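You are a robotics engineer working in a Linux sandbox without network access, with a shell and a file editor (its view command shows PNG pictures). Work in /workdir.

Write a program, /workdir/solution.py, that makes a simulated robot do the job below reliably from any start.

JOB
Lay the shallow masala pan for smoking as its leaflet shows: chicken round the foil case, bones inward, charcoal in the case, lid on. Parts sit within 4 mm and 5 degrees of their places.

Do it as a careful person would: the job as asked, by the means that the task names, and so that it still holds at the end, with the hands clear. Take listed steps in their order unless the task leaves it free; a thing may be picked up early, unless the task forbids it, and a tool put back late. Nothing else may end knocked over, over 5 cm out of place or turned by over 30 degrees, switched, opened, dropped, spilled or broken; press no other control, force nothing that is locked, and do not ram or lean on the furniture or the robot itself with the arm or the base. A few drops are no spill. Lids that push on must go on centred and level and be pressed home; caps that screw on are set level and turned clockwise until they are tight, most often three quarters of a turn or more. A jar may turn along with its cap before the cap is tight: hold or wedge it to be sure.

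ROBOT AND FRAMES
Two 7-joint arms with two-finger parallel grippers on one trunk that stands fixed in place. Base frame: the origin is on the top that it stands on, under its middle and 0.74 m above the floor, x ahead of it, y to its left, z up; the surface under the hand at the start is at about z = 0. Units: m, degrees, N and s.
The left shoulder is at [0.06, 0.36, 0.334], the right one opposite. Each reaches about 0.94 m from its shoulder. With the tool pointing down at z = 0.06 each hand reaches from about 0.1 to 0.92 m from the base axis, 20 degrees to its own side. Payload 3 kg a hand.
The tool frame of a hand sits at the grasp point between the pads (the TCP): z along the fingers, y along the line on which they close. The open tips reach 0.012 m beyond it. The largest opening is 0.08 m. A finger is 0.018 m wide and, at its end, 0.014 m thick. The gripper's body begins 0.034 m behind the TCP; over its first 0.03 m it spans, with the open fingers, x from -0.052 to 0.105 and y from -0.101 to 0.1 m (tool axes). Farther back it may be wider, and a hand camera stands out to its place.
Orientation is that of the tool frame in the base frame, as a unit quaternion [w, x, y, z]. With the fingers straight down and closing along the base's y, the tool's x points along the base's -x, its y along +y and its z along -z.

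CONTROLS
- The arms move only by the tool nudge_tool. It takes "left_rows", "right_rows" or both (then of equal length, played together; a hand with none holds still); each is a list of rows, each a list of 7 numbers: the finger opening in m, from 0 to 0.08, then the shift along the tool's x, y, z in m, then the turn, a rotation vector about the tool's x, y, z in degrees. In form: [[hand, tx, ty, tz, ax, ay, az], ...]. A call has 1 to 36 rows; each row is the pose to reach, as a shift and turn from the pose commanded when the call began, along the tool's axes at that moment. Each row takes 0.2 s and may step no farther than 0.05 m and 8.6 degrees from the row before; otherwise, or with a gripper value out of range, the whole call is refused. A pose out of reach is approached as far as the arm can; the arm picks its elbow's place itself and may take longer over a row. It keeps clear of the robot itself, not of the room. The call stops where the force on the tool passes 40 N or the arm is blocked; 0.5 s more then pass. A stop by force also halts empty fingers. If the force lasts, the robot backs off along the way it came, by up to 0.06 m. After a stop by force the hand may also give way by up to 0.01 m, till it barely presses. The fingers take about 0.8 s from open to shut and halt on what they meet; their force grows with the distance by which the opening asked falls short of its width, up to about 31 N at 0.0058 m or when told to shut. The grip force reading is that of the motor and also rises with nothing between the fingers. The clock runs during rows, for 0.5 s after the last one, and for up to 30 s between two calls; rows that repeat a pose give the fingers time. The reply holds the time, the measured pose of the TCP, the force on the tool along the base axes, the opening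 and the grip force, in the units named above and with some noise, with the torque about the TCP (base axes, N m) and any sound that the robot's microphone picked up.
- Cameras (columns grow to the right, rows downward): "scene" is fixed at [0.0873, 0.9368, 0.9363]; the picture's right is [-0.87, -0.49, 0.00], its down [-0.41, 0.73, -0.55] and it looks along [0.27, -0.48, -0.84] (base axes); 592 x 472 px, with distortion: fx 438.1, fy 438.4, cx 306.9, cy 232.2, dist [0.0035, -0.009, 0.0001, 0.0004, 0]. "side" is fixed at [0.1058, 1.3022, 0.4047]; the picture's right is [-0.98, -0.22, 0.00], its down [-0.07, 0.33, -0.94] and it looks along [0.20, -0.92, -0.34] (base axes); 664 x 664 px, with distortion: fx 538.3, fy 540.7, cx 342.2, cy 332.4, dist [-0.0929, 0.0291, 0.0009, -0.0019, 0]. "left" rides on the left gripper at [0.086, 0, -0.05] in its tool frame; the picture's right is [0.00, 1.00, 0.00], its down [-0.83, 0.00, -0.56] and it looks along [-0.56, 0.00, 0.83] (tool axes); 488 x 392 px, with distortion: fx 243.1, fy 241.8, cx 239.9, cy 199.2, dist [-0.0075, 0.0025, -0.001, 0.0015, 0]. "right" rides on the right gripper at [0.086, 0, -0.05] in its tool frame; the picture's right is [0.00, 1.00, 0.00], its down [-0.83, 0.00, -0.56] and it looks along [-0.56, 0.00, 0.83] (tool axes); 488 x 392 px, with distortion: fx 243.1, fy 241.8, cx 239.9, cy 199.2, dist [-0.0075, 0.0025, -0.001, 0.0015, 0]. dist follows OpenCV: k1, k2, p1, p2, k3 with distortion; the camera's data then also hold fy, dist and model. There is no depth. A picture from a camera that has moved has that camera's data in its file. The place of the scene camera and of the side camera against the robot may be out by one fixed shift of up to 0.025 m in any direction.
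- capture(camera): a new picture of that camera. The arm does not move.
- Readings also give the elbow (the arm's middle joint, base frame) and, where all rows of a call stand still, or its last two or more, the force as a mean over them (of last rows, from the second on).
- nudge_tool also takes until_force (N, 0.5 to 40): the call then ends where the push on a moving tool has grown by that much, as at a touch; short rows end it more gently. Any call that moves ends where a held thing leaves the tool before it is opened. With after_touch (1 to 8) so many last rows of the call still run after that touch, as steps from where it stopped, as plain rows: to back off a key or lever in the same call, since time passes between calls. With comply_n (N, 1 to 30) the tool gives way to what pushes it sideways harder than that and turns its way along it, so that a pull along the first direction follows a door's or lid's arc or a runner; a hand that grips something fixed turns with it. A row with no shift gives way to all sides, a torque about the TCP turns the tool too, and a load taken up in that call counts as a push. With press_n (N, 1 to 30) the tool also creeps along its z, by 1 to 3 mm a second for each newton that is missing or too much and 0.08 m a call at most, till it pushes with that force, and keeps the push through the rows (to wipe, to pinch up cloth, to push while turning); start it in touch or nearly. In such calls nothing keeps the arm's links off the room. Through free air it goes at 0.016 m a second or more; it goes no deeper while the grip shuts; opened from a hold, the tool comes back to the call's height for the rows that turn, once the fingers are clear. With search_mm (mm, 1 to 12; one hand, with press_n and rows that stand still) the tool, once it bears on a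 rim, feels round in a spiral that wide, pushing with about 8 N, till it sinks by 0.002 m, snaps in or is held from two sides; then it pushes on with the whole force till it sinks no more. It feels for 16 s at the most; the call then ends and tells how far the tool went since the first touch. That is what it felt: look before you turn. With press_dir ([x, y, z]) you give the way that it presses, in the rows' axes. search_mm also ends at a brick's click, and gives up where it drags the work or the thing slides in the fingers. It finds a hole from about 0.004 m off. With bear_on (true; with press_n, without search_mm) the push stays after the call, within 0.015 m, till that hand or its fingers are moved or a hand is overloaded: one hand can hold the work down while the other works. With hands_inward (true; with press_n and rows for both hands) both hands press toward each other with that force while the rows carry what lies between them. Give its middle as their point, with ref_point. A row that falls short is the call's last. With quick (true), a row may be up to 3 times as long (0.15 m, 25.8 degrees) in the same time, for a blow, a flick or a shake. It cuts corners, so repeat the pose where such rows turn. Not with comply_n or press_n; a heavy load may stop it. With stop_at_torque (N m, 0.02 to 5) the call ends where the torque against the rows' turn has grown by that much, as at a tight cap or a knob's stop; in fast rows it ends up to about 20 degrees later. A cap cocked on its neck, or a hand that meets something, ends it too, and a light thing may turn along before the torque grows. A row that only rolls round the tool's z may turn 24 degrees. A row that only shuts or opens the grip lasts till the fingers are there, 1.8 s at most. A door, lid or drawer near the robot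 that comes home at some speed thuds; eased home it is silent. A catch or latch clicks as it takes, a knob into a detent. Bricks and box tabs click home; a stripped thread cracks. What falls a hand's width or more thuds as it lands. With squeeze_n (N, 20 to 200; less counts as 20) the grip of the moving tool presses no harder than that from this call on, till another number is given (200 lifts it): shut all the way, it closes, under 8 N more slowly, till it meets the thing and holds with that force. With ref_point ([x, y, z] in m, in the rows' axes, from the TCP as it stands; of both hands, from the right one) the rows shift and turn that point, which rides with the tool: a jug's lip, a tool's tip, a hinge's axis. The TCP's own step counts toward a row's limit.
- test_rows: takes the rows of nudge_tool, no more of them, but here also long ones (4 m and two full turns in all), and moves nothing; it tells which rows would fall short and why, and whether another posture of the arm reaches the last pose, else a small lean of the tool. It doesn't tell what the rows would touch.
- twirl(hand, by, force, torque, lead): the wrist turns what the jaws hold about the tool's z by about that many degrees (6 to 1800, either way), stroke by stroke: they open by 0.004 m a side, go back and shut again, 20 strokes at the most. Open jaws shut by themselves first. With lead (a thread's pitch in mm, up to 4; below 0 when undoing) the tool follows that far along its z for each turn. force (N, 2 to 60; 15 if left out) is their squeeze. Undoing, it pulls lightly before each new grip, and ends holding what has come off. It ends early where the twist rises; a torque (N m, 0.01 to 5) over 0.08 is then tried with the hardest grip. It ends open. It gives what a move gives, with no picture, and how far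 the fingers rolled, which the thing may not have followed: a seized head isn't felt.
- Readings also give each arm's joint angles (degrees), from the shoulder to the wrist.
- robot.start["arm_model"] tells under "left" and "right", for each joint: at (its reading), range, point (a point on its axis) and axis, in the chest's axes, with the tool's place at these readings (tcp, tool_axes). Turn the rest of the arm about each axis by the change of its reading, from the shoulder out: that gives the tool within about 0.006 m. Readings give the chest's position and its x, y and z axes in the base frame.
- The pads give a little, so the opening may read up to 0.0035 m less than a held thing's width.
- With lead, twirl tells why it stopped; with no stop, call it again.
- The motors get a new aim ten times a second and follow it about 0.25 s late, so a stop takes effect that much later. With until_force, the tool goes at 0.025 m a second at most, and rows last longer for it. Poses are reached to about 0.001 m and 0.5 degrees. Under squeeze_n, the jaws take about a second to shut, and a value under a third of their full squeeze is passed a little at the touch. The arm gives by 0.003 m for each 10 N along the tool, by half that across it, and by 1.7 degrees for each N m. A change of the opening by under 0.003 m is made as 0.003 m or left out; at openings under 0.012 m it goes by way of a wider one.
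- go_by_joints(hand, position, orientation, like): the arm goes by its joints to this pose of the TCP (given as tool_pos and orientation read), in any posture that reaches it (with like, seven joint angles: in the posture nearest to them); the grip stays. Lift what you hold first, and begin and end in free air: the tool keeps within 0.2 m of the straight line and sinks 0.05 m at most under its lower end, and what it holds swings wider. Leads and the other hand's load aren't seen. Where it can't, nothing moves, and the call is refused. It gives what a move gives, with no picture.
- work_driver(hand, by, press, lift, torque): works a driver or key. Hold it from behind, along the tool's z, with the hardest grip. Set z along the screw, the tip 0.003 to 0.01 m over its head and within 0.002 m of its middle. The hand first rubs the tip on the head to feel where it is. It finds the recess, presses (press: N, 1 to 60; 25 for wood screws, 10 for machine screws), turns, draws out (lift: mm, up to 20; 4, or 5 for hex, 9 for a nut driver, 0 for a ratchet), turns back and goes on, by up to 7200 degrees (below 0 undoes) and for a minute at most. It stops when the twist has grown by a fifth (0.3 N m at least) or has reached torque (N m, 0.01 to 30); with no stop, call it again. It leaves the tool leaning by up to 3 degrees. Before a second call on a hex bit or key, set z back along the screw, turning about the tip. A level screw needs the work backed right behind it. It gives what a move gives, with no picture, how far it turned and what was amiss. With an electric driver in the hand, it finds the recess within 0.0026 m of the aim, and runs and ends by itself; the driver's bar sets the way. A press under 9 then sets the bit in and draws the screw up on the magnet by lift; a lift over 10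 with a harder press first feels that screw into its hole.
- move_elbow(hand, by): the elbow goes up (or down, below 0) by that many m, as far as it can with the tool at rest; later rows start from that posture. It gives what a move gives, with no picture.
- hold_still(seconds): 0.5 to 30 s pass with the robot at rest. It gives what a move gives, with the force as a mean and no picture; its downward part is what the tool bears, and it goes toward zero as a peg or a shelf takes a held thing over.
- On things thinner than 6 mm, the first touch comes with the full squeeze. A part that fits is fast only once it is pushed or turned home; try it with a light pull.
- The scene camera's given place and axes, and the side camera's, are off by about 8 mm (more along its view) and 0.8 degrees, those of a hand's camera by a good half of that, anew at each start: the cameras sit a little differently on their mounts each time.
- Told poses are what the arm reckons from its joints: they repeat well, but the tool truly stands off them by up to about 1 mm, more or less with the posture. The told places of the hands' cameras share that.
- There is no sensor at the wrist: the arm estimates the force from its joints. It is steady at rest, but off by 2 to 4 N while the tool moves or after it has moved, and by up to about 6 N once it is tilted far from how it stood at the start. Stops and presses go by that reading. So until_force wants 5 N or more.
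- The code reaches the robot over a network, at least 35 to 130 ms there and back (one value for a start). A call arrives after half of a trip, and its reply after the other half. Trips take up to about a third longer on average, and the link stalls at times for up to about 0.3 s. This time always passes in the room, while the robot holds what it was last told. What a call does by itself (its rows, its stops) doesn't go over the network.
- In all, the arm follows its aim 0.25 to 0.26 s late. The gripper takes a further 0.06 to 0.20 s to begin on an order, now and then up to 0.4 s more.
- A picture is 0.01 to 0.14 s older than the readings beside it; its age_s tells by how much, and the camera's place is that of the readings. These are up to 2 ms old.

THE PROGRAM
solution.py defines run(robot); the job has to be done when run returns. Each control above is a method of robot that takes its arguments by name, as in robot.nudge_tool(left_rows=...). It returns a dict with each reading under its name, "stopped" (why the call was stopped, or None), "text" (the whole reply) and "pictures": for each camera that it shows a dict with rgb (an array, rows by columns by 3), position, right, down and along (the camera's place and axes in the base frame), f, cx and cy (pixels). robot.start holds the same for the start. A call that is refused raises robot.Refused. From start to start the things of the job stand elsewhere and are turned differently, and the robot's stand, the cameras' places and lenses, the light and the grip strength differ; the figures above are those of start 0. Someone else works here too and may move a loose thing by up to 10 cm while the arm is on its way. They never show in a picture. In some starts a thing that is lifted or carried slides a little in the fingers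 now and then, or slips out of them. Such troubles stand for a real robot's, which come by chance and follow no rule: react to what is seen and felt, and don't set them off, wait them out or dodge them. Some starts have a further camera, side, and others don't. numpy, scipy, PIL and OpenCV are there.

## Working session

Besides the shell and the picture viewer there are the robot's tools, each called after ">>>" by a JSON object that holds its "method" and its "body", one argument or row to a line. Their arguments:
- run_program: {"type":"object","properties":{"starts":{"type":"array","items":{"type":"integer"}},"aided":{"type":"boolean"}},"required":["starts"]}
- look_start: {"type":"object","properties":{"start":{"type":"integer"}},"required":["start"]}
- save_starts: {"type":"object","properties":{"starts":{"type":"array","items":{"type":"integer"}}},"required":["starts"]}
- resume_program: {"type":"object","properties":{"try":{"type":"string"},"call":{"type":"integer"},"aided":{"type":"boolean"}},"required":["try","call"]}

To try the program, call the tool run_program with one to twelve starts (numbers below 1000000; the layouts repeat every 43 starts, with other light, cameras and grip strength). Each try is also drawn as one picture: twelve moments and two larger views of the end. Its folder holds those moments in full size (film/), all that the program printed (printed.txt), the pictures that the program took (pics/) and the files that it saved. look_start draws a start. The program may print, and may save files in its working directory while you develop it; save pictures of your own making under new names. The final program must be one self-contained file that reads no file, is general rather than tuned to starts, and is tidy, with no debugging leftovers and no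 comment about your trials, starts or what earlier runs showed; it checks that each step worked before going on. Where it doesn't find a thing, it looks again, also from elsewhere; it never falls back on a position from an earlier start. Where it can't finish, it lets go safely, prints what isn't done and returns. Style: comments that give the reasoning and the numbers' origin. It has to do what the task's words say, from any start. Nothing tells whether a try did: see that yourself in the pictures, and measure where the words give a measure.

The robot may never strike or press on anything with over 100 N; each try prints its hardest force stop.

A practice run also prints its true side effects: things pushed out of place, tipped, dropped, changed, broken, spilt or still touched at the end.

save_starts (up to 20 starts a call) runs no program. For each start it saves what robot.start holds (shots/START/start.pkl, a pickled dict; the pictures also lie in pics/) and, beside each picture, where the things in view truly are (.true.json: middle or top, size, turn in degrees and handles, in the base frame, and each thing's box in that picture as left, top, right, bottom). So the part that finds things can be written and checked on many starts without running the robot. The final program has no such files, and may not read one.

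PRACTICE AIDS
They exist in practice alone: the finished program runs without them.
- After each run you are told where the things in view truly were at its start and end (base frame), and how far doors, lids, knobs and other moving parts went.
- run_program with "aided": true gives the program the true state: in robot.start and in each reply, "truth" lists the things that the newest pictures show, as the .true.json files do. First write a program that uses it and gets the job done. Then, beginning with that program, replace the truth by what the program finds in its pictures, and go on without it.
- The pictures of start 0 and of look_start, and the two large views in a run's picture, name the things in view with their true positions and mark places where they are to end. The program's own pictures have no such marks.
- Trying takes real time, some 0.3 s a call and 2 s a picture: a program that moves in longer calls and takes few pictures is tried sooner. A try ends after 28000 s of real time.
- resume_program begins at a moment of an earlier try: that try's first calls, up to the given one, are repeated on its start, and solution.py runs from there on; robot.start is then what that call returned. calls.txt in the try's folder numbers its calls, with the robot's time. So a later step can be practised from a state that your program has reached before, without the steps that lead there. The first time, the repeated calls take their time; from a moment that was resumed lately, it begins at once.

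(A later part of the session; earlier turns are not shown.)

```bash
cd /workdir && cat > k17.py <<'EOF'
import glob,re,pickle,sys,collections,numpy as np
E=collections.defaultdict(list)
for d in sorted(sum((glob.glob('runs/%s*'%r) for r in sys.argv[1:]),[])):
    try: L=pickle.load(open(d+'/log.pkl','rb'))
    except Exception: continue
    last=None; n=0
    for l in open(d+'/dev.txt'):
        m=re.search(r'picture (\d+) (\S*)',l)
        if m: last=(int(m[1]),m[2]); continue
        m=re.search(r' see (\D+?) \[.*?\] \[ *(\S+) +(\S+) +(\S+) *\].* ERR (\S+) (\S+) yaw (\S+)',l)
        if m and last:
            r=L[last[0]-1][1]; p=np.array([float(m[i]) for i in (2,3,4)]); s=np.array(r['pictures']['left']['position'])-p
            if 'set_down' in last[1]: s=np.array(L[last[0]-2][1]['pictures']['left']['position'])-p
            a=s[:2]/np.linalg.norm(s[:2]); e=np.array([float(m[5]),float(m[6])])
            if np.abs(e).max()>6: continue
            tag=last[1].split('/')[0]
            if tag=='approach' and r['left_tool_pos'][2]-p[2]>0.085+0.04*(m[1]=='lid'): continue
            if tag=='inspect': E[(m[1],tag)].append([*e,float(m[7]),0])
            else: E[(m[1],tag)].append([e@a,e@[-a[1],a[0]],float(m[7]),np.degrees(np.arctan2(s[2],np.linalg.norm(s[:2])))])
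for k in sorted(E): v=np.array(E[k]); print(k,len(v),'mean',v.mean(0).round(1),'sd',v.std(0).round(1))
EOF
python3 k17.py 043 042 041
```

```text
('charcoal', 'approach') 16 mean [ 0.2  0.2  0.2 64.4] sd [ 0.8  0.9  0.9 17. ]
('charcoal', 'inspect') 8 mean [ 0.6 -0.3  0.   0. ] sd [0.9 0.5 1.9 0. ]
('charcoal', 'set_down') 13 mean [ 0.3 -0.1  0.2 47.6] sd [ 1.   0.8  1.2 24.6]
('chunk', 'approach') 16 mean [ 1.3  0.6 -0.8 78.6] sd [0.6 0.8 0.5 8.3]
('chunk', 'inspect') 31 mean [0.1 0.  0.4 0. ] sd [1.2 0.9 1.4 0. ]
('chunk', 'set_down') 16 mean [ 0.9  0.5 -0.8 79.4] sd [0.8 0.7 0.7 8.5]
('drumstick', 'approach') 39 mean [ 1.1  0.6 -0.1 74.8] sd [0.5 0.7 0.4 4. ]
('drumstick', 'inspect') 60 mean [ 0.  -0.3  0.1  0. ] sd [1.  0.6 0.5 0. ]
('drumstick', 'set_down') 37 mean [ 0.8  0.2  0.  75.4] sd [0.8 0.6 0.4 4.2]
('foil case', 'approach') 7 mean [ 1.   0.   0.  70.4] sd [0.8 0.6 0.  6.8]
('foil case', 'inspect') 13 mean [-0.5 -0.4  0.   0. ] sd [0.9 0.8 0.  0. ]
('foil case', 'set_down') 6 mean [ 1.5  0.2  0.  68.6] sd [1.  0.6 0.  5.5]
('lid', 'approach') 5 mean [ 1.2  0.1  0.  71.8] sd [0.8 0.4 0.  0.1]
('lid', 'set_down') 5 mean [ 0.4  0.3  0.  71.8] sd [0.7 0.6 0.  0.6]
```

```bash
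cd /workdir && sed -e "s/if tag=='inspect': E\[(m\[1\],tag)\].append(\[\*e,float(m\[7\]),0\])/if tag=='inspect': s0=np.array(L[last[0]-2][1]['pictures']['left']['position'])-p; b=s0[:2]\/np.linalg.norm(s0[:2]); c=(a+b)\/2; E[(m[1],tag)].append([e@a,e@b,e@c,c@c])/" k17.py > k18.py && python3 k18.py 043 042 041 | grep inspect
```

```text
('charcoal', 'inspect') 8 mean [ 0.3 -0.3 -0.   0.6] sd [0.7 0.9 0.7 0.3]
('chunk', 'inspect') 31 mean [-0.2 -0.3 -0.3  0.8] sd [1.  0.9 0.9 0.2]
('drumstick', 'inspect') 60 mean [-0.1 -0.2 -0.1  0.9] sd [0.9 0.8 0.8 0.1]
('foil case', 'inspect') 13 mean [0.5 0.7 0.6 0.6] sd [0.9 0.9 0.8 0.2]
```

```bash
cd /workdir && ls && wc -l src/* && cat src/10_base.py src/20_motion.py
```

```text
__pycache__
a1.py
a2.py
a3.py
a4.py
a5.py
a6.py
a7.py
a8.py
a9.py
aik.py
build.sh
c1.py
c2.py
c3.py
c4.py
c5.py
c5.txt
c6.py
c7.py
c8.py
c9.py
coalmatch.py
d1.py
d10.py
d11.py
d12.py
d2.py
d3.py
d4.py
d5.py
d6.py
d7.py
d8.py
d9.py
dl.sh
dry.py
dump.py
dv.py
e1.py
e10.py
e11.py
e12.py
e2.py
e20.py
e21.py
e22.py
e23.py
e3.py
e4.py
e5.py
e6.py
e7.py
e8.py
e9.py
e_1.py
e_2.py
e_3.py
ed.py
exp.sh
fake.py
final.py
holds.py
hull.py
hull2.py
hull3.py
k1.py
k10.py
k11.py
k12.py
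k13.py
k14.py
k15.py
k16.py
k17.py
k18.py
k2.py
k3.py
k4.py
k5.py
k6.py
k7.py
k8.py
k9.py
leaf1.npy
lib.py
models.pkl
models2.pkl
mont.py
mounts026.pkl
pics
q1.py
q2.py
q3.py
q4.py
q5.py
q6.py
q7.py
q8.py
reach.py
rect.py
runs
shapefit.py
shapefit2.py
shapes.pkl
shots
show.py
sm.sh
solution.py
src
src_old1
src_old2
src_old3
start0
t1.py
t2.py
t3.py
t4.py
t5.py
truth.py
v
x1.py
x2.py
x3.py
x4.py
x5.py
x6.py
x7.py
x_probe.py
z1.py
    1 src/00_dev.py
  119 src/10_base.py
  332 src/20_motion.py
  151 src/30_picture.py
   91 src/31_shapes.py
   64 src/32_spotting.py
  191 src/40_things.py
  234 src/41_eyes.py
  343 src/42_cook.py
   32 src/dev_help.py
   87 src/dev_run.py
 1645 total
from collections import namedtuple
from copy import copy
from functools import cached_property

import cv2
import numpy as np
from scipy import ndimage
from scipy.optimize import least_squares
from scipy.spatial.distance import cdist
from scipy.spatial.transform import Rotation


class Failed(Exception):
    """A step that could not be done."""


class Setback(Failed):
    """A step that went amiss, and that a new look and a new try may mend."""


# ---------------------------------------------------------------- geometry

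def rot_z(degrees):
    """Turn(s) about z; an array of angles gives an array of matrices."""
    a = np.radians(degrees)
    c, s, o = np.cos(a), np.sin(a), np.zeros_like(a)
    return np.moveaxis(np.array([[c, -s, o], [s, c, o], [o, o, o + 1]]), (0, 1), (-2, -1))


def rot_y(degrees):
    a = np.radians(degrees)
    c, s, o = np.cos(a), np.sin(a), np.zeros_like(a)
    return np.moveaxis(np.array([[c, o, s], [o, o + 1, o], [-s, o, c]]), (0, 1), (-2, -1))


def rot_x(degrees):
    return rot_z(-90) @ rot_y(degrees) @ rot_z(90)


def rot_vec(radians):
    return cv2.Rodrigues(np.asarray(radians, float))[0]


class Pose:
    """A place p and a turn R. a @ b chains poses; pose(points) carries points."""

    def __init__(self, p=(0, 0, 0), R=np.eye(3)):
        self.p, self.R = np.array(p, float), np.array(R, float)

    def __matmul__(self, other):
        return Pose(self(other.p), self.R @ other.R)

    def __call__(self, points):
        return np.asarray(points) @ self.R.T + self.p

    def inv(self):
        return Pose(-self.R.T @ self.p, self.R.T)

    def shifted(self, by):
        return Pose(self.p + by, self.R)

    def at_height(self, z):
        return Pose([self.p[0], self.p[1], z], self.R)

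    def nudged(self, step):
        """Shifted by step[:3] and turned about its own origin by step[3:] (outer axes)."""
        return Pose(self.p + step[:3], rot_vec(step[3:]) @ self.R)

    def toward(self, other, count):
        """So many even steps along the straight way to another pose."""
        change = np.r_[other.p - self.p, Rotation.from_matrix(other.R @ self.R.T).as_rotvec()]
        return [self.nudged(change * (i + 1) / count) for i in range(count)]

    def gap(self, other):
        """Distance in m and angle in degrees to another pose."""
        angle = Rotation.from_matrix(self.R.T @ other.R).magnitude()
        return float(np.linalg.norm(self.p - other.p)), float(np.degrees(angle))

    @property
    def yaw(self):
        return heading(self.R[:, 0])


def heading(vector):
    return float(np.degrees(np.arctan2(vector[1], vector[0])))


def apart(a, b):
    """The level distance between two points."""
    return float(np.hypot(a[0] - b[0], a[1] - b[1]))


def flat(x, y, z, yaw=0.0):
    return Pose([x, y, z], rot_z(yaw))


def pointing_down(yaw, lean=0.0):
    """Tool axes with the fingers down and the hand's camera out toward the heading yaw.

    A positive lean tips the hand away from that heading, which lifts the camera.
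    """
    return rot_z(yaw) @ rot_y(-lean) @ np.diag([1.0, -1.0, -1.0])


def circle(radius, z, count):
    a = np.linspace(0, 2 * np.pi, count, endpoint=False)
    return np.c_[radius * np.cos(a), radius * np.sin(a), np.full(count, z)]


def segment_distance(points, a, b):
    """Distance of points (..., n, 3) from the segment(s) a-b (..., 3)."""
    a, b = np.asarray(a, float)[..., None, :], np.asarray(b, float)[..., None, :]
    t = ((points - a) * (b - a)).sum(-1) / ((b - a) ** 2).sum(-1)
    return np.linalg.norm(points - a - np.clip(t, 0, 1)[..., None] * (b - a), axis=-1)


def thinned(points, spacing):
    """One of the points for each cube of that size."""
    return points[np.unique(np.round(points / spacing), axis=0, return_index=True)[1]]


# ---------------------------------------------------------------- the arms

# The chain of start["arm_model"] with all joints at zero: axes alternate between z and y.
UPPER_ARM = np.array([0.0825, 0.0, 0.316])
FOREARM = np.array([-0.0825, 0.0, 0.384])
WRIST_TO_TCP = np.array([-0.088, 0.0, 0.207])
CAMERA_AT = np.array([0.086, 0.0, -0.05])
TIP_REACH, FINGER_HALF_WIDTH, FINGER_THICKNESS = 0.012, 0.009, 0.014
TRAVEL_FLOOR = 0.080    # the pan's rim, the tallest loose thing, is 0.075 high
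TRAVEL_GAP = 0.012      # kept from everything on a way by joints
MOST_ROWS = 36
NO_LOAD = np.zeros((0, 4))
WALL_X = 0.735          # where the top meets the wall behind it


def hand_balls(opening):
    """The hand as balls (x, y, z, radius) in the tool frame, from its given spans and from feeling its edges."""
    balls = []
    for side in (-1, 1):
        y = side * (opening / 2 + FINGER_THICKNESS / 2)
        balls += [(x, y, 0.005, 0.007) for x in (-0.003, 0.003)]
        balls += [(0, y + side * 0.001, -0.008, 0.009), (0, y + side * 0.005, -0.024, 0.011)]
    balls += [(x, y, -0.042, 0.0075) for x in (-0.0124, 0.0124) for y in np.linspace(-0.0905, 0.0905, 13)]
    balls += [(0, y, -0.072, 0.029) for y in np.linspace(-0.074, 0.074, 7)]
    balls += [(-0.036, 0, -0.066, 0.017), (-0.036, 0, -0.09, 0.017),      # cable plug
              (-0.047, 0, -0.051, 0.007),
              (0.086, 0, -0.054, 0.022), (0.055, 0, -0.075, 0.012),       # camera and its stalk
              (0, 0, -0.13, 0.046), (0, 0.065, -0.128, 0.032), (0, -0.03, -0.128, 0.03),
              (0, 0, -0.18, 0.05), (0, 0, -0.225, 0.052)]                 # flange and last joint
    return np.array(balls)


class Arm:
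    """One arm: its kinematics, its ways through the room and the calls that move it."""

    def __init__(self, robot, side, room):
        self.robot, self.side, self.room = robot, side, room
        model = robot.start["arm_model"][side]
        self.limits = np.array(model["range"], float)
        self.shoulder = np.array(robot.start["chest position"]) + model["point"][0]
        self.sense = np.sign(model["axis"][0][2])    # the left arm's z joints count backward
        self.load = NO_LOAD                          # balls round what the hand holds
        self.held_width = 0.0                        # how wide that was between the pads
        self.random = np.random.default_rng(0)
        self.reply = robot.start
        self.opening = min(self.width, 0.08)         # the commanded opening

    # -- readings

    @property
    def pose(self):
        w, x, y, z = self.reply[self.side + "_orientation"]
        return Pose(self.reply[self.side + "_tool_pos"], Rotation.from_quat([x, y, z, w]).as_matrix())

    @property
    def joints(self):
        return np.array(self.reply[self.side + "_joint angles"], float)

    @property
    def width(self):
        return float(self.reply[self.side + "_grip_width"])

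    def note(self, reply):
        """Take in a reply. The fingers keep squeezing, so they close up if the load is gone."""
        self.reply = reply
        if len(self.load) and self.width < self.held_width - 0.012:
            self.load = NO_LOAD
            raise Setback("it has slipped out of the fingers")

    # -- kinematics

    def frames(self, q):
        """TCP, tool axes, elbow and wrist for joint angles (n, 7)."""
        upper = rot_z(self.sense * q[:, 0]) @ rot_y(q[:, 1]) @ rot_z(self.sense * q[:, 2])
        fore = upper @ rot_y(q[:, 3])
        hand = fore @ rot_z(self.sense * q[:, 4]) @ rot_y(q[:, 5])
        elbow = self.shoulder + upper @ UPPER_ARM
        wrist = elbow + fore @ FOREARM
        return wrist + hand @ WRIST_TO_TCP, hand @ rot_z(self.sense * q[:, 6]), elbow, wrist

    def postures(self, pose):
        """All postures for a pose: four for each angle of the last joint, NaN where there is none."""
        q7 = np.arange(self.limits[6, 0] + 2, self.limits[6, 1], 3.0)
        hand = pose.R @ rot_z(-self.sense * q7)
        span = pose.p - hand @ WRIST_TO_TCP - self.shoulder
        a, b = np.linalg.norm(UPPER_ARM), np.linalg.norm(FOREARM)
        found = []
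        with np.errstate(invalid="ignore"):
            # The distance from shoulder to wrist fixes the elbow's bend; the same vector,
            # seen from the forearm and from the hand, then fixes the two wrist joints.
            q4 = np.degrees(np.arccos(((span ** 2).sum(1) - a * a - b * b) / (2 * a * b))
                            + np.arctan2(UPPER_ARM[0], UPPER_ARM[2]) - np.arctan2(FOREARM[0], FOREARM[2]))
            in_fore = rot_y(-q4) @ UPPER_ARM + FOREARM
            in_hand = np.einsum("nij,ni->nj", hand, span)
            for wrist_way in (1, -1):
                q6 = np.degrees(wrist_way * np.arccos(in_fore[:, 2] / np.hypot(in_hand[:, 0], in_hand[:, 2]))
                                - np.arctan2(in_hand[:, 0], in_hand[:, 2]))
                bent = np.einsum("nij,nj->ni", rot_y(q6), in_hand)
                q5 = np.degrees(np.arctan2(0, in_fore[:, 0]) - np.arctan2(bent[:, 1], bent[:, 0]))
                upper = hand @ rot_y(-q6) @ rot_z(-q5) @ rot_y(-q4)
                for way in (1, -1):
                    q1 = np.degrees(np.arctan2(way * upper[:, 1, 2], way * upper[:, 0, 2]))
                    q2 = way * np.degrees(np.arccos(upper[:, 2, 2]))
                    q3 = np.degrees(np.arctan2(way * upper[:, 2, 1], -way * upper[:, 2, 0]))
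                    found.append(np.c_[self.sense * q1, q2, self.sense * q3, q4, self.sense * q5, q6, q7])
        middle = self.limits.mean(1)
        return (np.vstack(found) - middle + 180) % 360 - 180 + middle

    def slack(self, q):
        """Degrees to the nearest joint limit."""
        return np.nan_to_num(np.minimum(q - self.limits[:, 0], self.limits[:, 1] - q).min(-1), nan=-1.0)

    # -- clearance

    def balls(self, q, hand):
        """Centres (n, m, 3) and radii of the hand's balls and of those round forearm and upper arm."""
        tcp, axes, elbow, wrist = self.frames(q)
        joint7 = tcp - axes[:, :, 2] * WRIST_TO_TCP[2]
        links = [(wrist + joint7) / 2] + [wrist + (elbow - wrist) * t for t in (0, 0.15, 0.3, 0.5, 0.75, 1)]
        links.append((elbow + self.shoulder) / 2)
        centres = np.concatenate([tcp[:, None] + np.einsum("nij,mj->nmi", axes, hand[:, :3]),
                                  np.stack(links, 1)], 1)
        # The wrist and the forearm's lower part bulge to one side, hence their larger balls.
        return centres, np.r_[hand[:, 3], 0.06, 0.085, 0.09, 0.075, 0.075, 0.08, 0.11, 0.08]

    def clearance(self, q, load=None, floor=TRAVEL_FLOOR):
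        """The least gap of each posture to the room, the other arm and this arm itself.

        The hand is to stay above the given floor, the links always above the loose things.
        """
        hand = np.vstack([self.load if load is None else load, hand_balls(0.08)])
        centres, radii = self.balls(q, hand)
        floors = np.where(np.arange(len(radii)) < len(hand), floor, TRAVEL_FLOOR)
        gaps = np.minimum(self.room.distance(centres), centres[..., 2] - floors) - radii
        other = self.room.arms["right" if self.side == "left" else "left"]
        theirs, their_radii = other.balls(other.joints[None], hand_balls(0.08))
        big = their_radii > 0.019
        between = cdist(centres.reshape(-1, 3), theirs[0, big]) - their_radii[big]
        gaps = np.minimum(gaps, between.min(1).reshape(gaps.shape) - radii - 0.02)
        gaps = np.minimum(gaps, segment_distance(centres, other.shoulder * [1, 1, 0], other.shoulder) - 0.13 - radii)

        # Against itself only the hand and the wrist count: the joint limits part the rest.
        outer, outer_radii = centres[:, :-6], radii[:-6]
        cross = rot_z(self.sense * q[:, 0]) @ np.array([0, 0.065, 0])
        foot = self.shoulder * [1, 1, 0.1]
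        _, _, elbow, wrist = self.frames(q)
        own = np.minimum.reduce([
            segment_distance(outer, self.shoulder * [1, 1, 0], self.shoulder) - 0.075,
            segment_distance(outer, foot - [0.01, 0, 0], foot - [0.08, 0, 0]) - 0.10,
            segment_distance(outer, self.shoulder - cross, self.shoulder + cross) - 0.07,
            segment_distance(outer, np.broadcast_to(self.shoulder, elbow.shape), elbow) - 0.07]) - outer_radii
        palm = len(hand) - 2
        folded = segment_distance(centres[:, :palm], elbow, wrist + (elbow - wrist) * 0.2) - 0.07 - radii[:palm]
        return np.minimum.reduce([gaps.min(1), own.min(1), folded.min(1)])

    # -- planning

    def options(self, stroke, load=None):
        """Postures at stroke[0] from which the arm can follow the stroke's poses, with their costs.

        Near its own column the arm has little slack, and no one posture reaches all of
        the pan; so each stroke gets the posture that keeps farthest from the limits.
        """
        poses = [stroke[0]]
        for a, b in zip(stroke, stroke[1:]):
            poses += a.toward(b, int(np.ceil(a.gap(b)[0] / 0.03 + 1e-6)))
        after = None
        for i, pose in reversed(list(enumerate(poses))):
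            q = self.postures(pose)
            q = q[self.slack(q) > 1.5]
            if len(q) and i == 0:
                q = q[self.clearance(q, load) > TRAVEL_GAP]
            elif len(q):
                q = q[self.clearance(q, NO_LOAD, floor=-1.0) > 0.002]
            # Slack beyond 15 degrees gains nothing; an elbow swung far to the side is awkward.
            cost = 12 * np.maximum(0, 15 - self.slack(q)) + 2 * np.maximum(0, np.abs(q[:, 1]) - 55)
            if after is not None:
                swing = np.abs(q[:, None] - after[0]).max(-1)
                onward = np.maximum(after[1], cost[:, None]) + np.where(swing < 22, swing ** 2 / 10, np.inf)
                cost = onward.min(1, initial=np.inf)
            after = q[np.isfinite(cost)], cost[np.isfinite(cost)]
        return after

    def effort(self, stroke, load=None):
        """How awkward a stroke is at best; infinite if the arm can't do it."""
        return self.options(stroke, load)[1].min(initial=np.inf)

    def way_is_free(self, a, b, gap):
        q = np.linspace(a, b, int(np.abs(b - a).max() / 2.5) + 2)
        if self.clearance(q[::4]).min() < gap or self.clearance(q).min() < gap:
            return False
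        # What is carried stays within 60 degrees of hanging straight down.
        return not len(self.load) or self.frames(q)[1][:, 2, 2].max() < -np.cos(np.radians(60))

    def plan(self, goal):
        """A free way in joint space: two random trees grown toward each other, then shortened."""
        start = self.joints
        gap = min(TRAVEL_GAP, self.clearance(np.array([start, goal])).min() - 0.002)
        way = [start, goal] if self.way_is_free(start, goal, gap) else None
        trees = [[[start]], [[goal]]]
        for turn in range(0 if way else 600):
            sample = start + (goal - start) * self.random.random() + self.random.normal(0, 12 + turn / 8, 7)
            sample = np.clip(sample, self.limits[:, 0] + 10, self.limits[:, 1] - 10)
            if self.clearance(sample[None])[0] < TRAVEL_GAP:
                continue
            joined = []
            for tree in trees:
                branch = min(tree, key=lambda b: np.abs(b[-1] - sample).sum())
                if self.way_is_free(branch[-1], sample, gap):
                    tree.append(branch + [sample])
                    joined.append(branch)
            if len(joined) == 2:
                way = joined[0] + [sample] + joined[1][::-1]
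                break
        i = 0
        while way and i + 2 < len(way):
            if self.way_is_free(way[i], way[i + 2], gap):
                del way[i + 1]
            else:
                i += 1
        return way

    # -- moving

    def travel(self, stroke):
        """Go by joints to stroke[0], in a posture from which the arm can follow the whole stroke."""
        distance, angle = self.pose.gap(stroke[0])
        if distance < 0.02 and angle < 15 and self.can_follow(stroke) and self.move(stroke[0]):
            return
        postures, cost = self.options(stroke)
        for _ in range(8):
            if not np.isfinite(cost).any():
                break
            goal = postures[np.argmin(cost + 0.35 * np.abs(postures - self.joints).sum(1))]
            alike = np.abs(postures - goal).max(1) < 30
            way = self.plan(goal)
            if way and not self.follow(way):
                cost[alike] += 40
                continue
            if way and self.move(stroke[0]) and (len(stroke) == 1 or self.can_follow(stroke[1:])):
                return
            cost[alike] = np.inf
        raise Setback("the %s arm finds no way to %s" % (self.side, stroke[-1].p.round(3)))

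    def follow(self, way):
        """Follow a way in joint space; False if the arm has left it.

        go_by_joints picks its own way on a long move, so it is led in short legs. Where it
        refuses a leg, rows take the hand along the same line and the arm places the elbow.
        """
        legs = [way[0]]
        for a, b in zip(way, way[1:]):
            legs += list(np.linspace(a, b, int(np.ceil(np.abs(b - a).max() / 35 + 1e-6)) + 1)[1:])
        for a, b in zip(legs, legs[1:]):
            if np.abs(self.joints - a).max() > 25:
                return False
            poses = [Pose(p, R) for p, R in zip(*self.frames(np.linspace(a, b, 4)[1:])[:2])]
            x, y, z, w = Rotation.from_matrix(poses[-1].R).as_quat().tolist()
            try:
                self.note(self.robot.go_by_joints(hand=self.side, position=poses[-1].p.tolist(),
                                                  orientation=[w, x, y, z], like=b.tolist()))
            except self.robot.Refused:
                if not self.move(*poses):
                    return False
            if self.reply["stopped"]:
                return False
        return True

    def steps(self, poses, step):
        """Even steps along straight lines from the tool's pose through the given ones."""
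        steps = []
        for a, b in zip([self.pose, *poses], poses):
            distance, angle = a.gap(b)
            steps += a.toward(b, int(max(1, np.ceil(distance / step), np.ceil(angle / 7))))
        return steps

    def rows(self, steps):
        """Counted from the measured pose, rows also make up for what the arm lags behind its aim."""
        rows = [self.pose.inv() @ step for step in steps]
        return {self.side + "_rows": [[self.opening, *row.p.tolist(),
                                       *Rotation.from_matrix(row.R).as_rotvec(degrees=True).tolist()] for row in rows]}

    def can_follow(self, poses):
        reply = self.robot.test_rows(**self.rows(self.steps(poses, 0.03)[:MOST_ROWS]))
        return "every row is in reach" in reply["text"]

    def move(self, *poses, step=0.03, **limits):
        """Move in straight lines; False if the tool was stopped or fell short."""
        steps = self.steps(poses, step)
        for first in range(0, len(steps), MOST_ROWS):
            part = steps[first:first + MOST_ROWS]
            self.note(self.robot.nudge_tool(**self.rows(part), **limits))
            distance, angle = self.pose.gap(part[-1])
            if self.reply["stopped"] or distance > 0.006 or angle > 3:
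                return False
        return True

    def set_grip(self, opening, **limits):
        self.opening = float(np.clip(opening, 0.0, 0.08))
        self.reply = self.robot.nudge_tool(**{self.side + "_rows": [[self.opening] + [0.0] * 6] * 2}, **limits)


def leaflet_distance(points):
    """A leaflet is a wedge behind its lower edge: 0.42 wide, 0.265 high, leaning back by 30 degrees."""
    x, y, z = np.moveaxis(points, -1, 0)
    outside = np.stack([0.5 * z - 0.866 * x, np.abs(y) - 0.21, z - 0.265])
    return np.linalg.norm(np.maximum(outside, 0), axis=0) + np.minimum(outside.max(0), 0)


class Room:
    """What the arms must keep clear of, beyond the top and the loose things on it."""

    def __init__(self, robot):
        self.arms = {side: Arm(robot, side, self) for side in ("left", "right")}
        self.leaflets = []

    def distance(self, points):
        x, z = points[..., 0], points[..., 2]
        # The switch stands 0.015 out of the wall, from 0.38 up.
        gaps = WALL_X - x - 0.015 * (z > 0.33)
        # The mast rises from a clamp between the arms and leans back.
        gaps = np.minimum(gaps, segment_distance(points, [0, 0, 0], [-0.15, 0, 1.0]) - 0.09)
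        # Until the leaflets have been seen, one may stand anywhere along the wall.
        seen = [leaflet.inv()(points) for leaflet in self.leaflets]
        return np.minimum.reduce([gaps, *map(leaflet_distance, seen or [points * [1, 0, 1] - [0.51, 0, 0]])])

    def hides(self, point, camera):
        """Whether a leaflet stands between the two."""
        sight = np.linspace(camera, point, 100)
        return any(leaflet_distance(leaflet.inv()(sight)).min() < 0 for leaflet in self.leaflets)
```

```bash
cd /workdir && cat src/40_things.py src/41_eyes.py
```

```text
# ---------------------------------------------------------------- the things

MASALA, TRAY_FLOOR, CASE_FLOOR = 0.008, 0.004, 0.003    # how high they lift what lies on them

Grip = namedtuple("Grip", "pose width")     # the tool in the thing's frame; the width between the pads


def resting(shape, turns):
    """The shape turned in each of these ways, with its lowest point at z = 0."""
    return [Pose([0, 0, -(shape.points @ R[2]).min()], R) for R in turns]


class Thing:
    """A loose thing, and where it was last seen."""

    rests = [Pose()]    # the ways in which it may lie on a level surface
    usual = 1           # so many of them come about unless it is dropped
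    turn = 0            # degrees between the headings to try in a search; 0 for a round thing
    spacing = 0.004     # and m between the places
    widths = ()         # between the pads, along its x, y and z
    bulk = (0, 0, 0)    # where it is thickest

    def __init__(self):
        self.pose = None

    @property
    def points(self):
        return self.pose(self.shape.points)

    @property
    def upright(self):
        return self.pose.R[2, 2] > 0.9

    def sweep(self, picture, middle, reach, rests=None):
        return sweep(self.shape, picture, middle, reach, rests or self.rests[:self.usual], self.turn, self.spacing)

    def hints(self, picture, middle):
        """Where it may be in a picture from afar: scores and poses."""
        return self.sweep(picture, middle, 0.5)

    def looks_right(self, picture, pose):
        return True

    def ways(self, shift, degrees):
        """The ways in which it may be off where it is."""
        return sliding(shift, degrees * bool(self.turn))

    def grips(self):
        """The grips by which it can be laid in its place."""
        return []

    def plain_grips(self):
        """Grips across each of its level axes, with the finger tips 3 to 6 mm above what it lies on."""
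        point = [*self.pose(self.bulk)[:2], self.points[:, 2].min() + 0.0185]
        return [Grip(self.pose.inv() @ Pose(point, pointing_down(heading(axis) + side, lean)), width)
                for lean in (0, 20, -20, 35, -35, 50, -50) for axis, width in zip(self.pose.R.T, self.widths)
                if abs(axis[2]) < 0.5 and width < 0.07 for side in (90, -90)]

    def turning_up(self):
        """A grip for a quarter turn that brings its top up (or sideways first), and how it then rests.

        The hand leans over the end that goes up, so that it is clear of the surface before and after.
        """
        rising = self.pose.R[:, 2] if self.pose.R[2, 2] > -0.5 else self.pose.R[:, 0]
        frame = flat(*self.pose.p, heading(rising))
        length, _, height = frame.inv()(self.points).max(0)
        tool = frame @ Pose([length - 0.006, 0, height - 0.0055], pointing_down(180, 54))
        width = self.widths[np.argmax(np.abs(frame.R[:, 1] @ self.pose.R))]
        turned = rot_y(np.degrees(np.arcsin(rising[2])) - 90) @ frame.R.T @ self.pose.R
        return Grip(self.pose.inv() @ tool, width), resting(self.shape, [turned])[0]


class Pan(Thing):
    name, shape = "pan", RIM

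    @property
    def points(self):
        return self.pose(np.vstack([RIM.points, circle(0.127, 0.075, 150), HANDLES.points]))

    def holds(self, point):
        return apart(point, self.pose.p) < RIM_RADIUS

    def hides(self, point, camera):
        """The share of a point's surroundings that its wall hides from a camera."""
        sight = np.linspace(point + circle(0.025, 0, 8), camera, 100)
        inside = np.linalg.norm((sight - self.pose.p)[..., :2], axis=2) < RIM_RADIUS + 0.003
        crossing = (inside != inside[0]) & (sight[..., 2] < RIM_HEIGHT)
        return np.mean(crossing.any(0) & (inside[0] == self.holds(point)))


class Tray(Thing):
    name, shape, turn, spacing = "tray", TRAY, 6, 0.012

    def holds(self, point):
        return (np.abs(self.pose.inv()(point)[:2]) < TRAY.points[:, :2].max(0)).all()


class Lid(Thing):
    name, shape, play = "lid", LID, 0.014

    @property
    def points(self):
        return self.pose(np.vstack([LID.points, circle(0.07, 0.03, 60)]))      # with the glass dome

    def looks_right(self, picture, pose):
        return KNOB.fit([picture], pose, sliding(0.005))[0] > 1.1      # the pan's rim passes for its ring

    def ways(self, shift, degrees):
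        # Off the top it may also hang askew, or sit up on the pan's rim.
        return np.diag([shift] * 3 + [0.05] * 3)[:5] if self.pose.p[2] > 0.01 else sliding(shift)

    def grips(self):
        # By the knob. Near the arm's own column, the hand has to lean away from it.
        return [Grip(Pose([0, 0, 0.05], pointing_down(yaw, lean)), 0.037) for lean in (25, 0) for yaw in HEADINGS]


class Case(Thing):
    name, shape, play = "foil case", CASE, 0.012

    def grips(self):
        # High on its flared wall; among the chicken, only the finger tips reach down to its rim.
        return [Grip(Pose([0, 0, z], pointing_down(yaw, lean)), 0.062)
                for z, lean in ((0.024, 0), (0.026, 20), (0.026, -20), (0.026, 35), (0.026, 45), (0.032, 0))
                for yaw in HEADINGS]


class Chicken(Thing):
    turn = 15

    def hints(self, picture, middle):
        return []


class Drumstick(Chicken):
    name, shape, play = "drumstick", DRUMSTICK, 0.008
    rests = [Pose([0, 0, 0.0155])]
    widths, bulk = (0.078, 0.033, 0.031), (0.016, 0, 0)

    def grips(self):
        # Upright, the gripper's body would meet the pan's rim, so the hand leans toward the pan's
        # middle and clears the rim by 5 mm. The pads lie on the one straight stretch of the meat and
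        # reach below its widest line, 2 mm short of the floor; elsewhere the wet taper squeezes out.
        return [Grip(Pose([x, 0, 0.0018], pointing_down(0, lean)), 0.029) for x, lean in ((-0.003, 42), (-0.004, 35))]


class Chunk(Chicken):
    name, shape, play = "chunk", CHUNK, 0.006
    rests = resting(CHUNK, [np.eye(3), rot_x(180), rot_x(90), rot_x(-90), rot_y(90), rot_y(-90)])
    widths = (0.047, 0.037, 0.031)

    def grips(self):
        # As for a drumstick; it lies farther out, so it is held nearer to its inner end.
        # The high grip is for where its neighbours leave the fingers no room.
        return [Grip(Pose([x, 0, z], pointing_down(0, lean)), 0.037)
                for x, z, lean in ((-0.008, 0.005, 42), (-0.010, 0.005, 35), (-0.008, 0.011, 42))]


class Charcoal(Thing):
    name, shape, play, turn = "charcoal", CHARCOAL, 0.009, 15
    # Its foot is uneven: it stands either plumb or tipped by 7 degrees toward TIPS.
    TIPS = np.array([0.75, -0.66, 0.0])
    rests = resting(CHARCOAL, [rot_x(92), np.eye(3), rot_x(-90), rot_y(90), rot_y(-90), rot_x(180)])
    usual = 2
    widths = (0.0265, 0.023, 0.034)

    def hints(self, picture, middle):
        return dark_spots(picture, middle + [0, 0, 0.015], 0.5)

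    def looks_right(self, picture, pose):
        brightness = picture.rgb.max(2)
        return np.median(picture.at(brightness, pose(0.6 * CHARCOAL.points))) < 0.6 * np.median(brightness)

    def grips(self):
        # By its top, so that the finger tips stay above the case's rim. Over the middle of the
        # pan, the arm has room only if the hand leans away from it.
        return [Grip(Pose([0.003, 0, 0.024], pointing_down(yaw, lean)), 0.023)
                for yaw, lean in ((180, 18), (180, 26))]


def around(degrees, radius, rest):
    return flat(0, 0, MASALA, degrees) @ Pose([radius, 0, 0]) @ rest


# The leaflet's steps, with the places in its drawing from above (the pan's handles lie along x).
STEPS = ([(Case, Pose([0, 0, MASALA]))]
         + [(Drumstick, around(degrees, 0.0757, Drumstick.rests[0])) for degrees in (10, 130, 250, 50, 170, 290)]
         + [(Chunk, around(degrees, 0.084, Chunk.rests[0])) for degrees in (90, 210, 330)]
         + [(Charcoal, Pose([0, 0, MASALA + CASE_FLOOR]) @ Charcoal.rests[1])])
LID_SEAT = Pose([0, 0, 0.067])


# ---------------------------------------------------------------- looking

HEADINGS = (180, 135, 225, 90, 270, 45, 315, 0)     # of the hand's camera; toward the robot is easiest
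OVERVIEWS = ((0.40, 0.30, 0.62), (0.38, 0.70, 0.55), (0.38, -0.10, 0.55))      # places of the camera
FAR = 0.33              # from here a picture shows 0.2 all round, twice as far as a thing may be moved
# The least match of a thing where it is expected, and where it is not. Chicken on masala
# matches from 0.55 up and bare masala below 0.4; all else stands out more.
SEEN, FOUND = 0.5, 0.8


def easiest(choices, cost, enough=40):
    """The first choice that costs little enough, else the cheapest, and its cost; None if all are impossible."""
    best, least = None, np.inf
    for choice in choices:
        price = cost(choice)
        if price < least:
            best, least = choice, price
        if least < enough:
            break
    return best, least


def viewing(camera, yaw, elevation):
    """The tool pose that has the camera at a place, looking down so steeply away from the heading yaw."""
    axes = pointing_down(yaw, elevation - 56)       # the camera looks in toward the fingers by 34 degrees
    return Pose(camera - axes @ CAMERA_AT, axes)


class Scene:
    """The things of the job, found and followed with the camera on the working hand."""

    def __init__(self, robot, arm):
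        self.robot, self.arm = robot, arm
        self.mount = Pose()
        self.pan, self.tray, self.lid, self.case, self.charcoal = Pan(), Tray(), Lid(), Case(), Charcoal()
        self.chicken = [Drumstick() for _ in range(6)] + [Chunk() for _ in range(3)]
        self.things = [self.pan, self.tray, self.lid, self.case, self.charcoal, *self.chicken]

    # -- what lies where

    def others(self, thing):
        return [other for other in self.things if other is not thing and other.pose is not None]

    def base(self, thing, point):
        """The pan or the tray, if a thing at this point lies on it."""
        for base in (self.pan, self.tray):
            if base.pose is not None and thing not in (self.pan, self.tray, self.lid) and base.holds(point):
                return base
        return None

    def ground(self, thing, point):
        """The point under this one on which a thing would lie."""
        z = {self.pan: MASALA, self.tray: TRAY_FLOOR, None: 0.0}[self.base(thing, point)]
        if thing is self.lid and self.pan.holds(point):
            z = LID_SEAT.p[2]
        elif self.case in self.others(thing) and apart(point, self.case.pose.p) < 0.025:
            z += CASE_FLOOR
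        return np.array([point[0], point[1], z])

    def put(self, thing, pose):
        """Note a thing's pose; what lies on the pan or the tray goes along with it."""
        for other in [other for other in self.others(thing) if self.base(other, other.pose.p) is thing]:
            other.pose = pose @ thing.pose.inv() @ other.pose
        thing.pose = pose

    def is_free(self, thing, pose, picture):
        """Whether a likeness of the thing is neither a drawing on a leaflet nor another thing."""
        if self.arm.room.hides(pose.p, picture.pose.p):
            return False
        for other in self.others(thing):
            if thing in (self.pan, self.tray, self.lid):
                taken = 0.2 * (thing is not self.lid and other in (self.pan, self.tray, self.lid))
            else:
                taken = {self.pan: 0, self.tray: 0, self.lid: 0.125, self.case: 0.03 * (thing is not self.charcoal)}.get(other, 0.03)
            if apart(pose.p, other.pose.p) < taken:
                return False
        return True

    # -- pictures

    def picture(self):
        data = self.robot.capture(camera=self.arm.side)["pictures"][self.arm.side]
        return Picture(data, self.mount, hand_in_view(self.arm.pose, self.arm.width))

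    def look_at(self, point, distance, elevation=80, headings=HEADINGS):
        """A picture of a point from the first of these sides that has a clear view and is easy to reach."""
        def cost(view):
            return self.arm.effort([view]) + (400 * self.pan.hides(point, view(CAMERA_AT)) if self.pan.pose else 0)
        for slope in elevation + np.array([0, -12, 20, -24, 35]):
            view, _ = easiest([viewing(point + rot_z(yaw) @ rot_y(-slope) @ [distance, 0, 0], yaw, slope)
                               for yaw in headings], cost, 80)
            if view:
                self.arm.travel([view])
                return self.picture()
        raise Setback("there is no view of %s" % np.round(point, 2))

    def look_into_pan(self, distance):
        return [self.look_at(self.pan.pose.p + [0, 0, 0.025], distance, 78, headings)
                for headings in ((180, 150, 210), (90, 270, 60, 300))]

    def overviews(self):
        pictures = []
        for camera in OVERVIEWS:
            self.arm.travel([viewing(camera, 180, 78)])
            pictures.append(self.picture())
        return pictures

    # -- finding

    def survey(self):
        """Calibrate the camera on the pan, then find the leaflets and all the things."""
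        overviews = self.overviews()
        self.find(self.pan, overviews)
        pictures = [self.look_at(self.pan.pose.p + rot_z(yaw) @ [-0.03, 0, RIM_HEIGHT], 0.25, 63, (yaw, yaw + 25, yaw - 25))
                    for yaw in (180, 90, 270)]
        self.mount, middle = calibrate(pictures + overviews[:1], self.pan.pose.p)
        for picture in pictures + overviews:
            picture.pose = picture.told @ self.mount
        self.pan.pose = HANDLES.fit(pictures, flat(*middle, 0, self.pan.pose.yaw), sliding(0, 6))[1]
        self.arm.room.leaflets = leaflets(overviews)
        for thing in (self.lid, self.case, self.charcoal):
            self.find(thing, overviews)
        picture = self.find(self.tray, overviews)
        self.spot(self.chicken, picture, self.tray.pose.p)
        for piece in self.chicken:
            if piece.pose is None:
                self.find(piece)

    def spot(self, things, picture, middle):
        """Give these things the best matches round a point that no other thing has."""
        kinds = {type(thing): thing for thing in things}.values()
        for _, pose, kind in best_first((match, pose, kind) for kind in kinds
                                        for match, pose in kind.sweep(picture, self.ground(kind, middle), 0.2)
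                                        if match > FOUND):
            thing = next((thing for thing in things if type(thing) is type(kind) and thing.pose is None), None)
            if thing and self.is_free(thing, pose, picture) and thing.looks_right(picture, pose):
                thing.pose = pose

    def places_to_look(self, thing, last, overviews):
        """Where it was; then where it seems to be from high above; then everywhere."""
        if last is not None:
            yield last.p
        hints = best_first((score, pose) for picture in overviews or self.overviews()
                           for score, pose in thing.hints(picture, picture.pose.p * [0.9, 1, 0])
                           if self.is_free(thing, pose, picture))
        yield from [pose.p for _, pose in hints[:4]]
        if self.tray.pose and self.pan.pose:
            yield from [self.tray.pose.p, self.pan.pose.p, *self.pan.pose(circle(0.16, 0, 4))]
        yield from [np.array([x, y, 0]) for y in (0.3, 0.55, 0.05, 0.8, -0.2) for x in (0.52, 0.25)]

    def find(self, thing, overviews=None):
        """Look for a thing till it is found; returns the picture that shows it."""
        last = thing.pose
        if last is not None and self.base(thing, last.p):
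            self.find(self.base(thing, last.p))      # that may be what was moved
            last = thing.pose
        for point in self.places_to_look(thing, last, overviews):
            try:
                picture = self.look_at(self.ground(thing, point), FAR)
                likely = [pose for match, pose in thing.sweep(picture, self.ground(thing, point), 0.2)
                          if match > SEEN and self.is_free(thing, pose, picture) and thing.looks_right(picture, pose)]
                for pose in likely[:2]:
                    if self.confirm(thing, pose, picture):
                        return picture
            except Setback:
                continue
        raise Failed("the %s is nowhere to be seen" % thing.name)

    def confirm(self, thing, pose, far):
        """Look from nearer and from the side: only the thing itself matches in both pictures."""
        ground = self.ground(thing, pose.p)
        if thing in (self.pan, self.tray, self.lid):
            pictures = [far] if apart(far.pose.p, ground) < 0.09 else [self.look_at(ground, FAR)]
            match, pose = thing.shape.fit(pictures, pose, sliding(0.02, 4 * (thing is self.tray), 0.02 * (thing is self.pan)))
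            if thing is self.pan:
                pose = HANDLES.fit(pictures, flat(*pose.p, thing.pose.yaw if thing.pose else 0), sliding(0, 88), 5)[1].at_height(0)
            elif thing is self.tray:
                # It looks the same turned about: take the heading nearest to the former one.
                pose = min((pose, pose @ flat(0, 0, 0, 180)), key=lambda pose: pose.gap(thing.pose or Pose())[1])
        else:
            near = self.look_at(ground + [0, 0, 0.015], 0.22, 80 if self.pan.holds(ground) else 58)
            fits = []
            for i, rest in enumerate(thing.rests):
                for _, pose in thing.sweep(near, ground, 0.016, [rest])[:1]:
                    match, pose = thing.shape.fit([near, far], pose, sliding(0.003, 5 * bool(thing.turn)))
                    fits.append((match * (1 if i < thing.usual else 0.88), pose))
            match, pose = best_first(fits + [(0, pose)])[0]
        found = match > (SEEN if thing in self.chicken and self.pan.holds(ground) else FOUND)
        if found:
            self.put(thing, pose)
        return found

    def see(self, thing, pictures, shift, degrees):
        """Refine a thing's pose; it must be about where it is thought to be."""
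        match, pose = thing.shape.fit(pictures, thing.pose, thing.ways(shift, degrees))
        # It may have been moved between the pictures, so each of them has to show it.
        if match < SEEN or min(thing.shape.match([picture], pose)[0] for picture in pictures) < 0.5 * match - 0.15:
            raise Setback("it is not where it was")
        # Seen only from low down, a millimetre of error in height would pass for two along the view.
        sight = pictures[-1].pose.p - pose.p
        along = rot_z(heading(sight))[:, 0]
        thing.pose = pose.shifted(along * (along @ (thing.pose.p - pose.p)) * (sight[2] < 1.2 * along @ sight))

    def check(self, base, picture):
        """Whether the pan or the tray still stands where it did; if not, it is looked for."""
        near, wide = [base.shape.fit([picture], base.pose, sliding(shift)) for shift in (0.0015, 0.008)]
        match, pose = near if near[0] > 0.85 * wide[0] else wide        # a rim has a second edge
        if match > FOUND and apart(pose.p, base.pose.p) < (0.0025 if base is self.pan else 0.004):
            # One picture errs by half a millimetre, so it is weighed against the earlier ones.
            self.put(base, base.pose.shifted(0.4 * (pose.p - base.pose.p)))
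            return True
        self.find(base)
        return False

    def see_held_lid(self, picture, expected):
        """The lid's pose in the fingers. It may have slid along the pads and swung about its knob."""
        x, y, z = self.arm.pose.R.T
        swing = np.radians(25) * y
        slides = np.array([[*0.008 * x, 0, 0, 0], [*0.008 * z, 0, 0, 0],
                           [*np.cross(swing, expected.p - self.arm.pose.p), *swing]])
        self.lid.pose = expected
        match, self.lid.pose = best_first(LID.fit([picture], pose, self.lid.ways(0.004, 0))
                                          for pose in (expected, LID.fit([picture], expected, slides)[1]))[0]
        if match < FOUND:
            raise Setback("it is not where it was in the fingers")

    def arrangement(self):
        """Where the chicken lies against the pan's handles; the glass lid hides neither."""
        pictures = self.look_into_pan(0.24)
        pan = HANDLES.fit(pictures, self.pan.pose, sliding(0.01, 4))[1]
        return np.array([pan.inv()(piece.shape.fit(pictures, piece.pose, sliding(0.008, 8))[1].p)
                         for piece in self.chicken])
```

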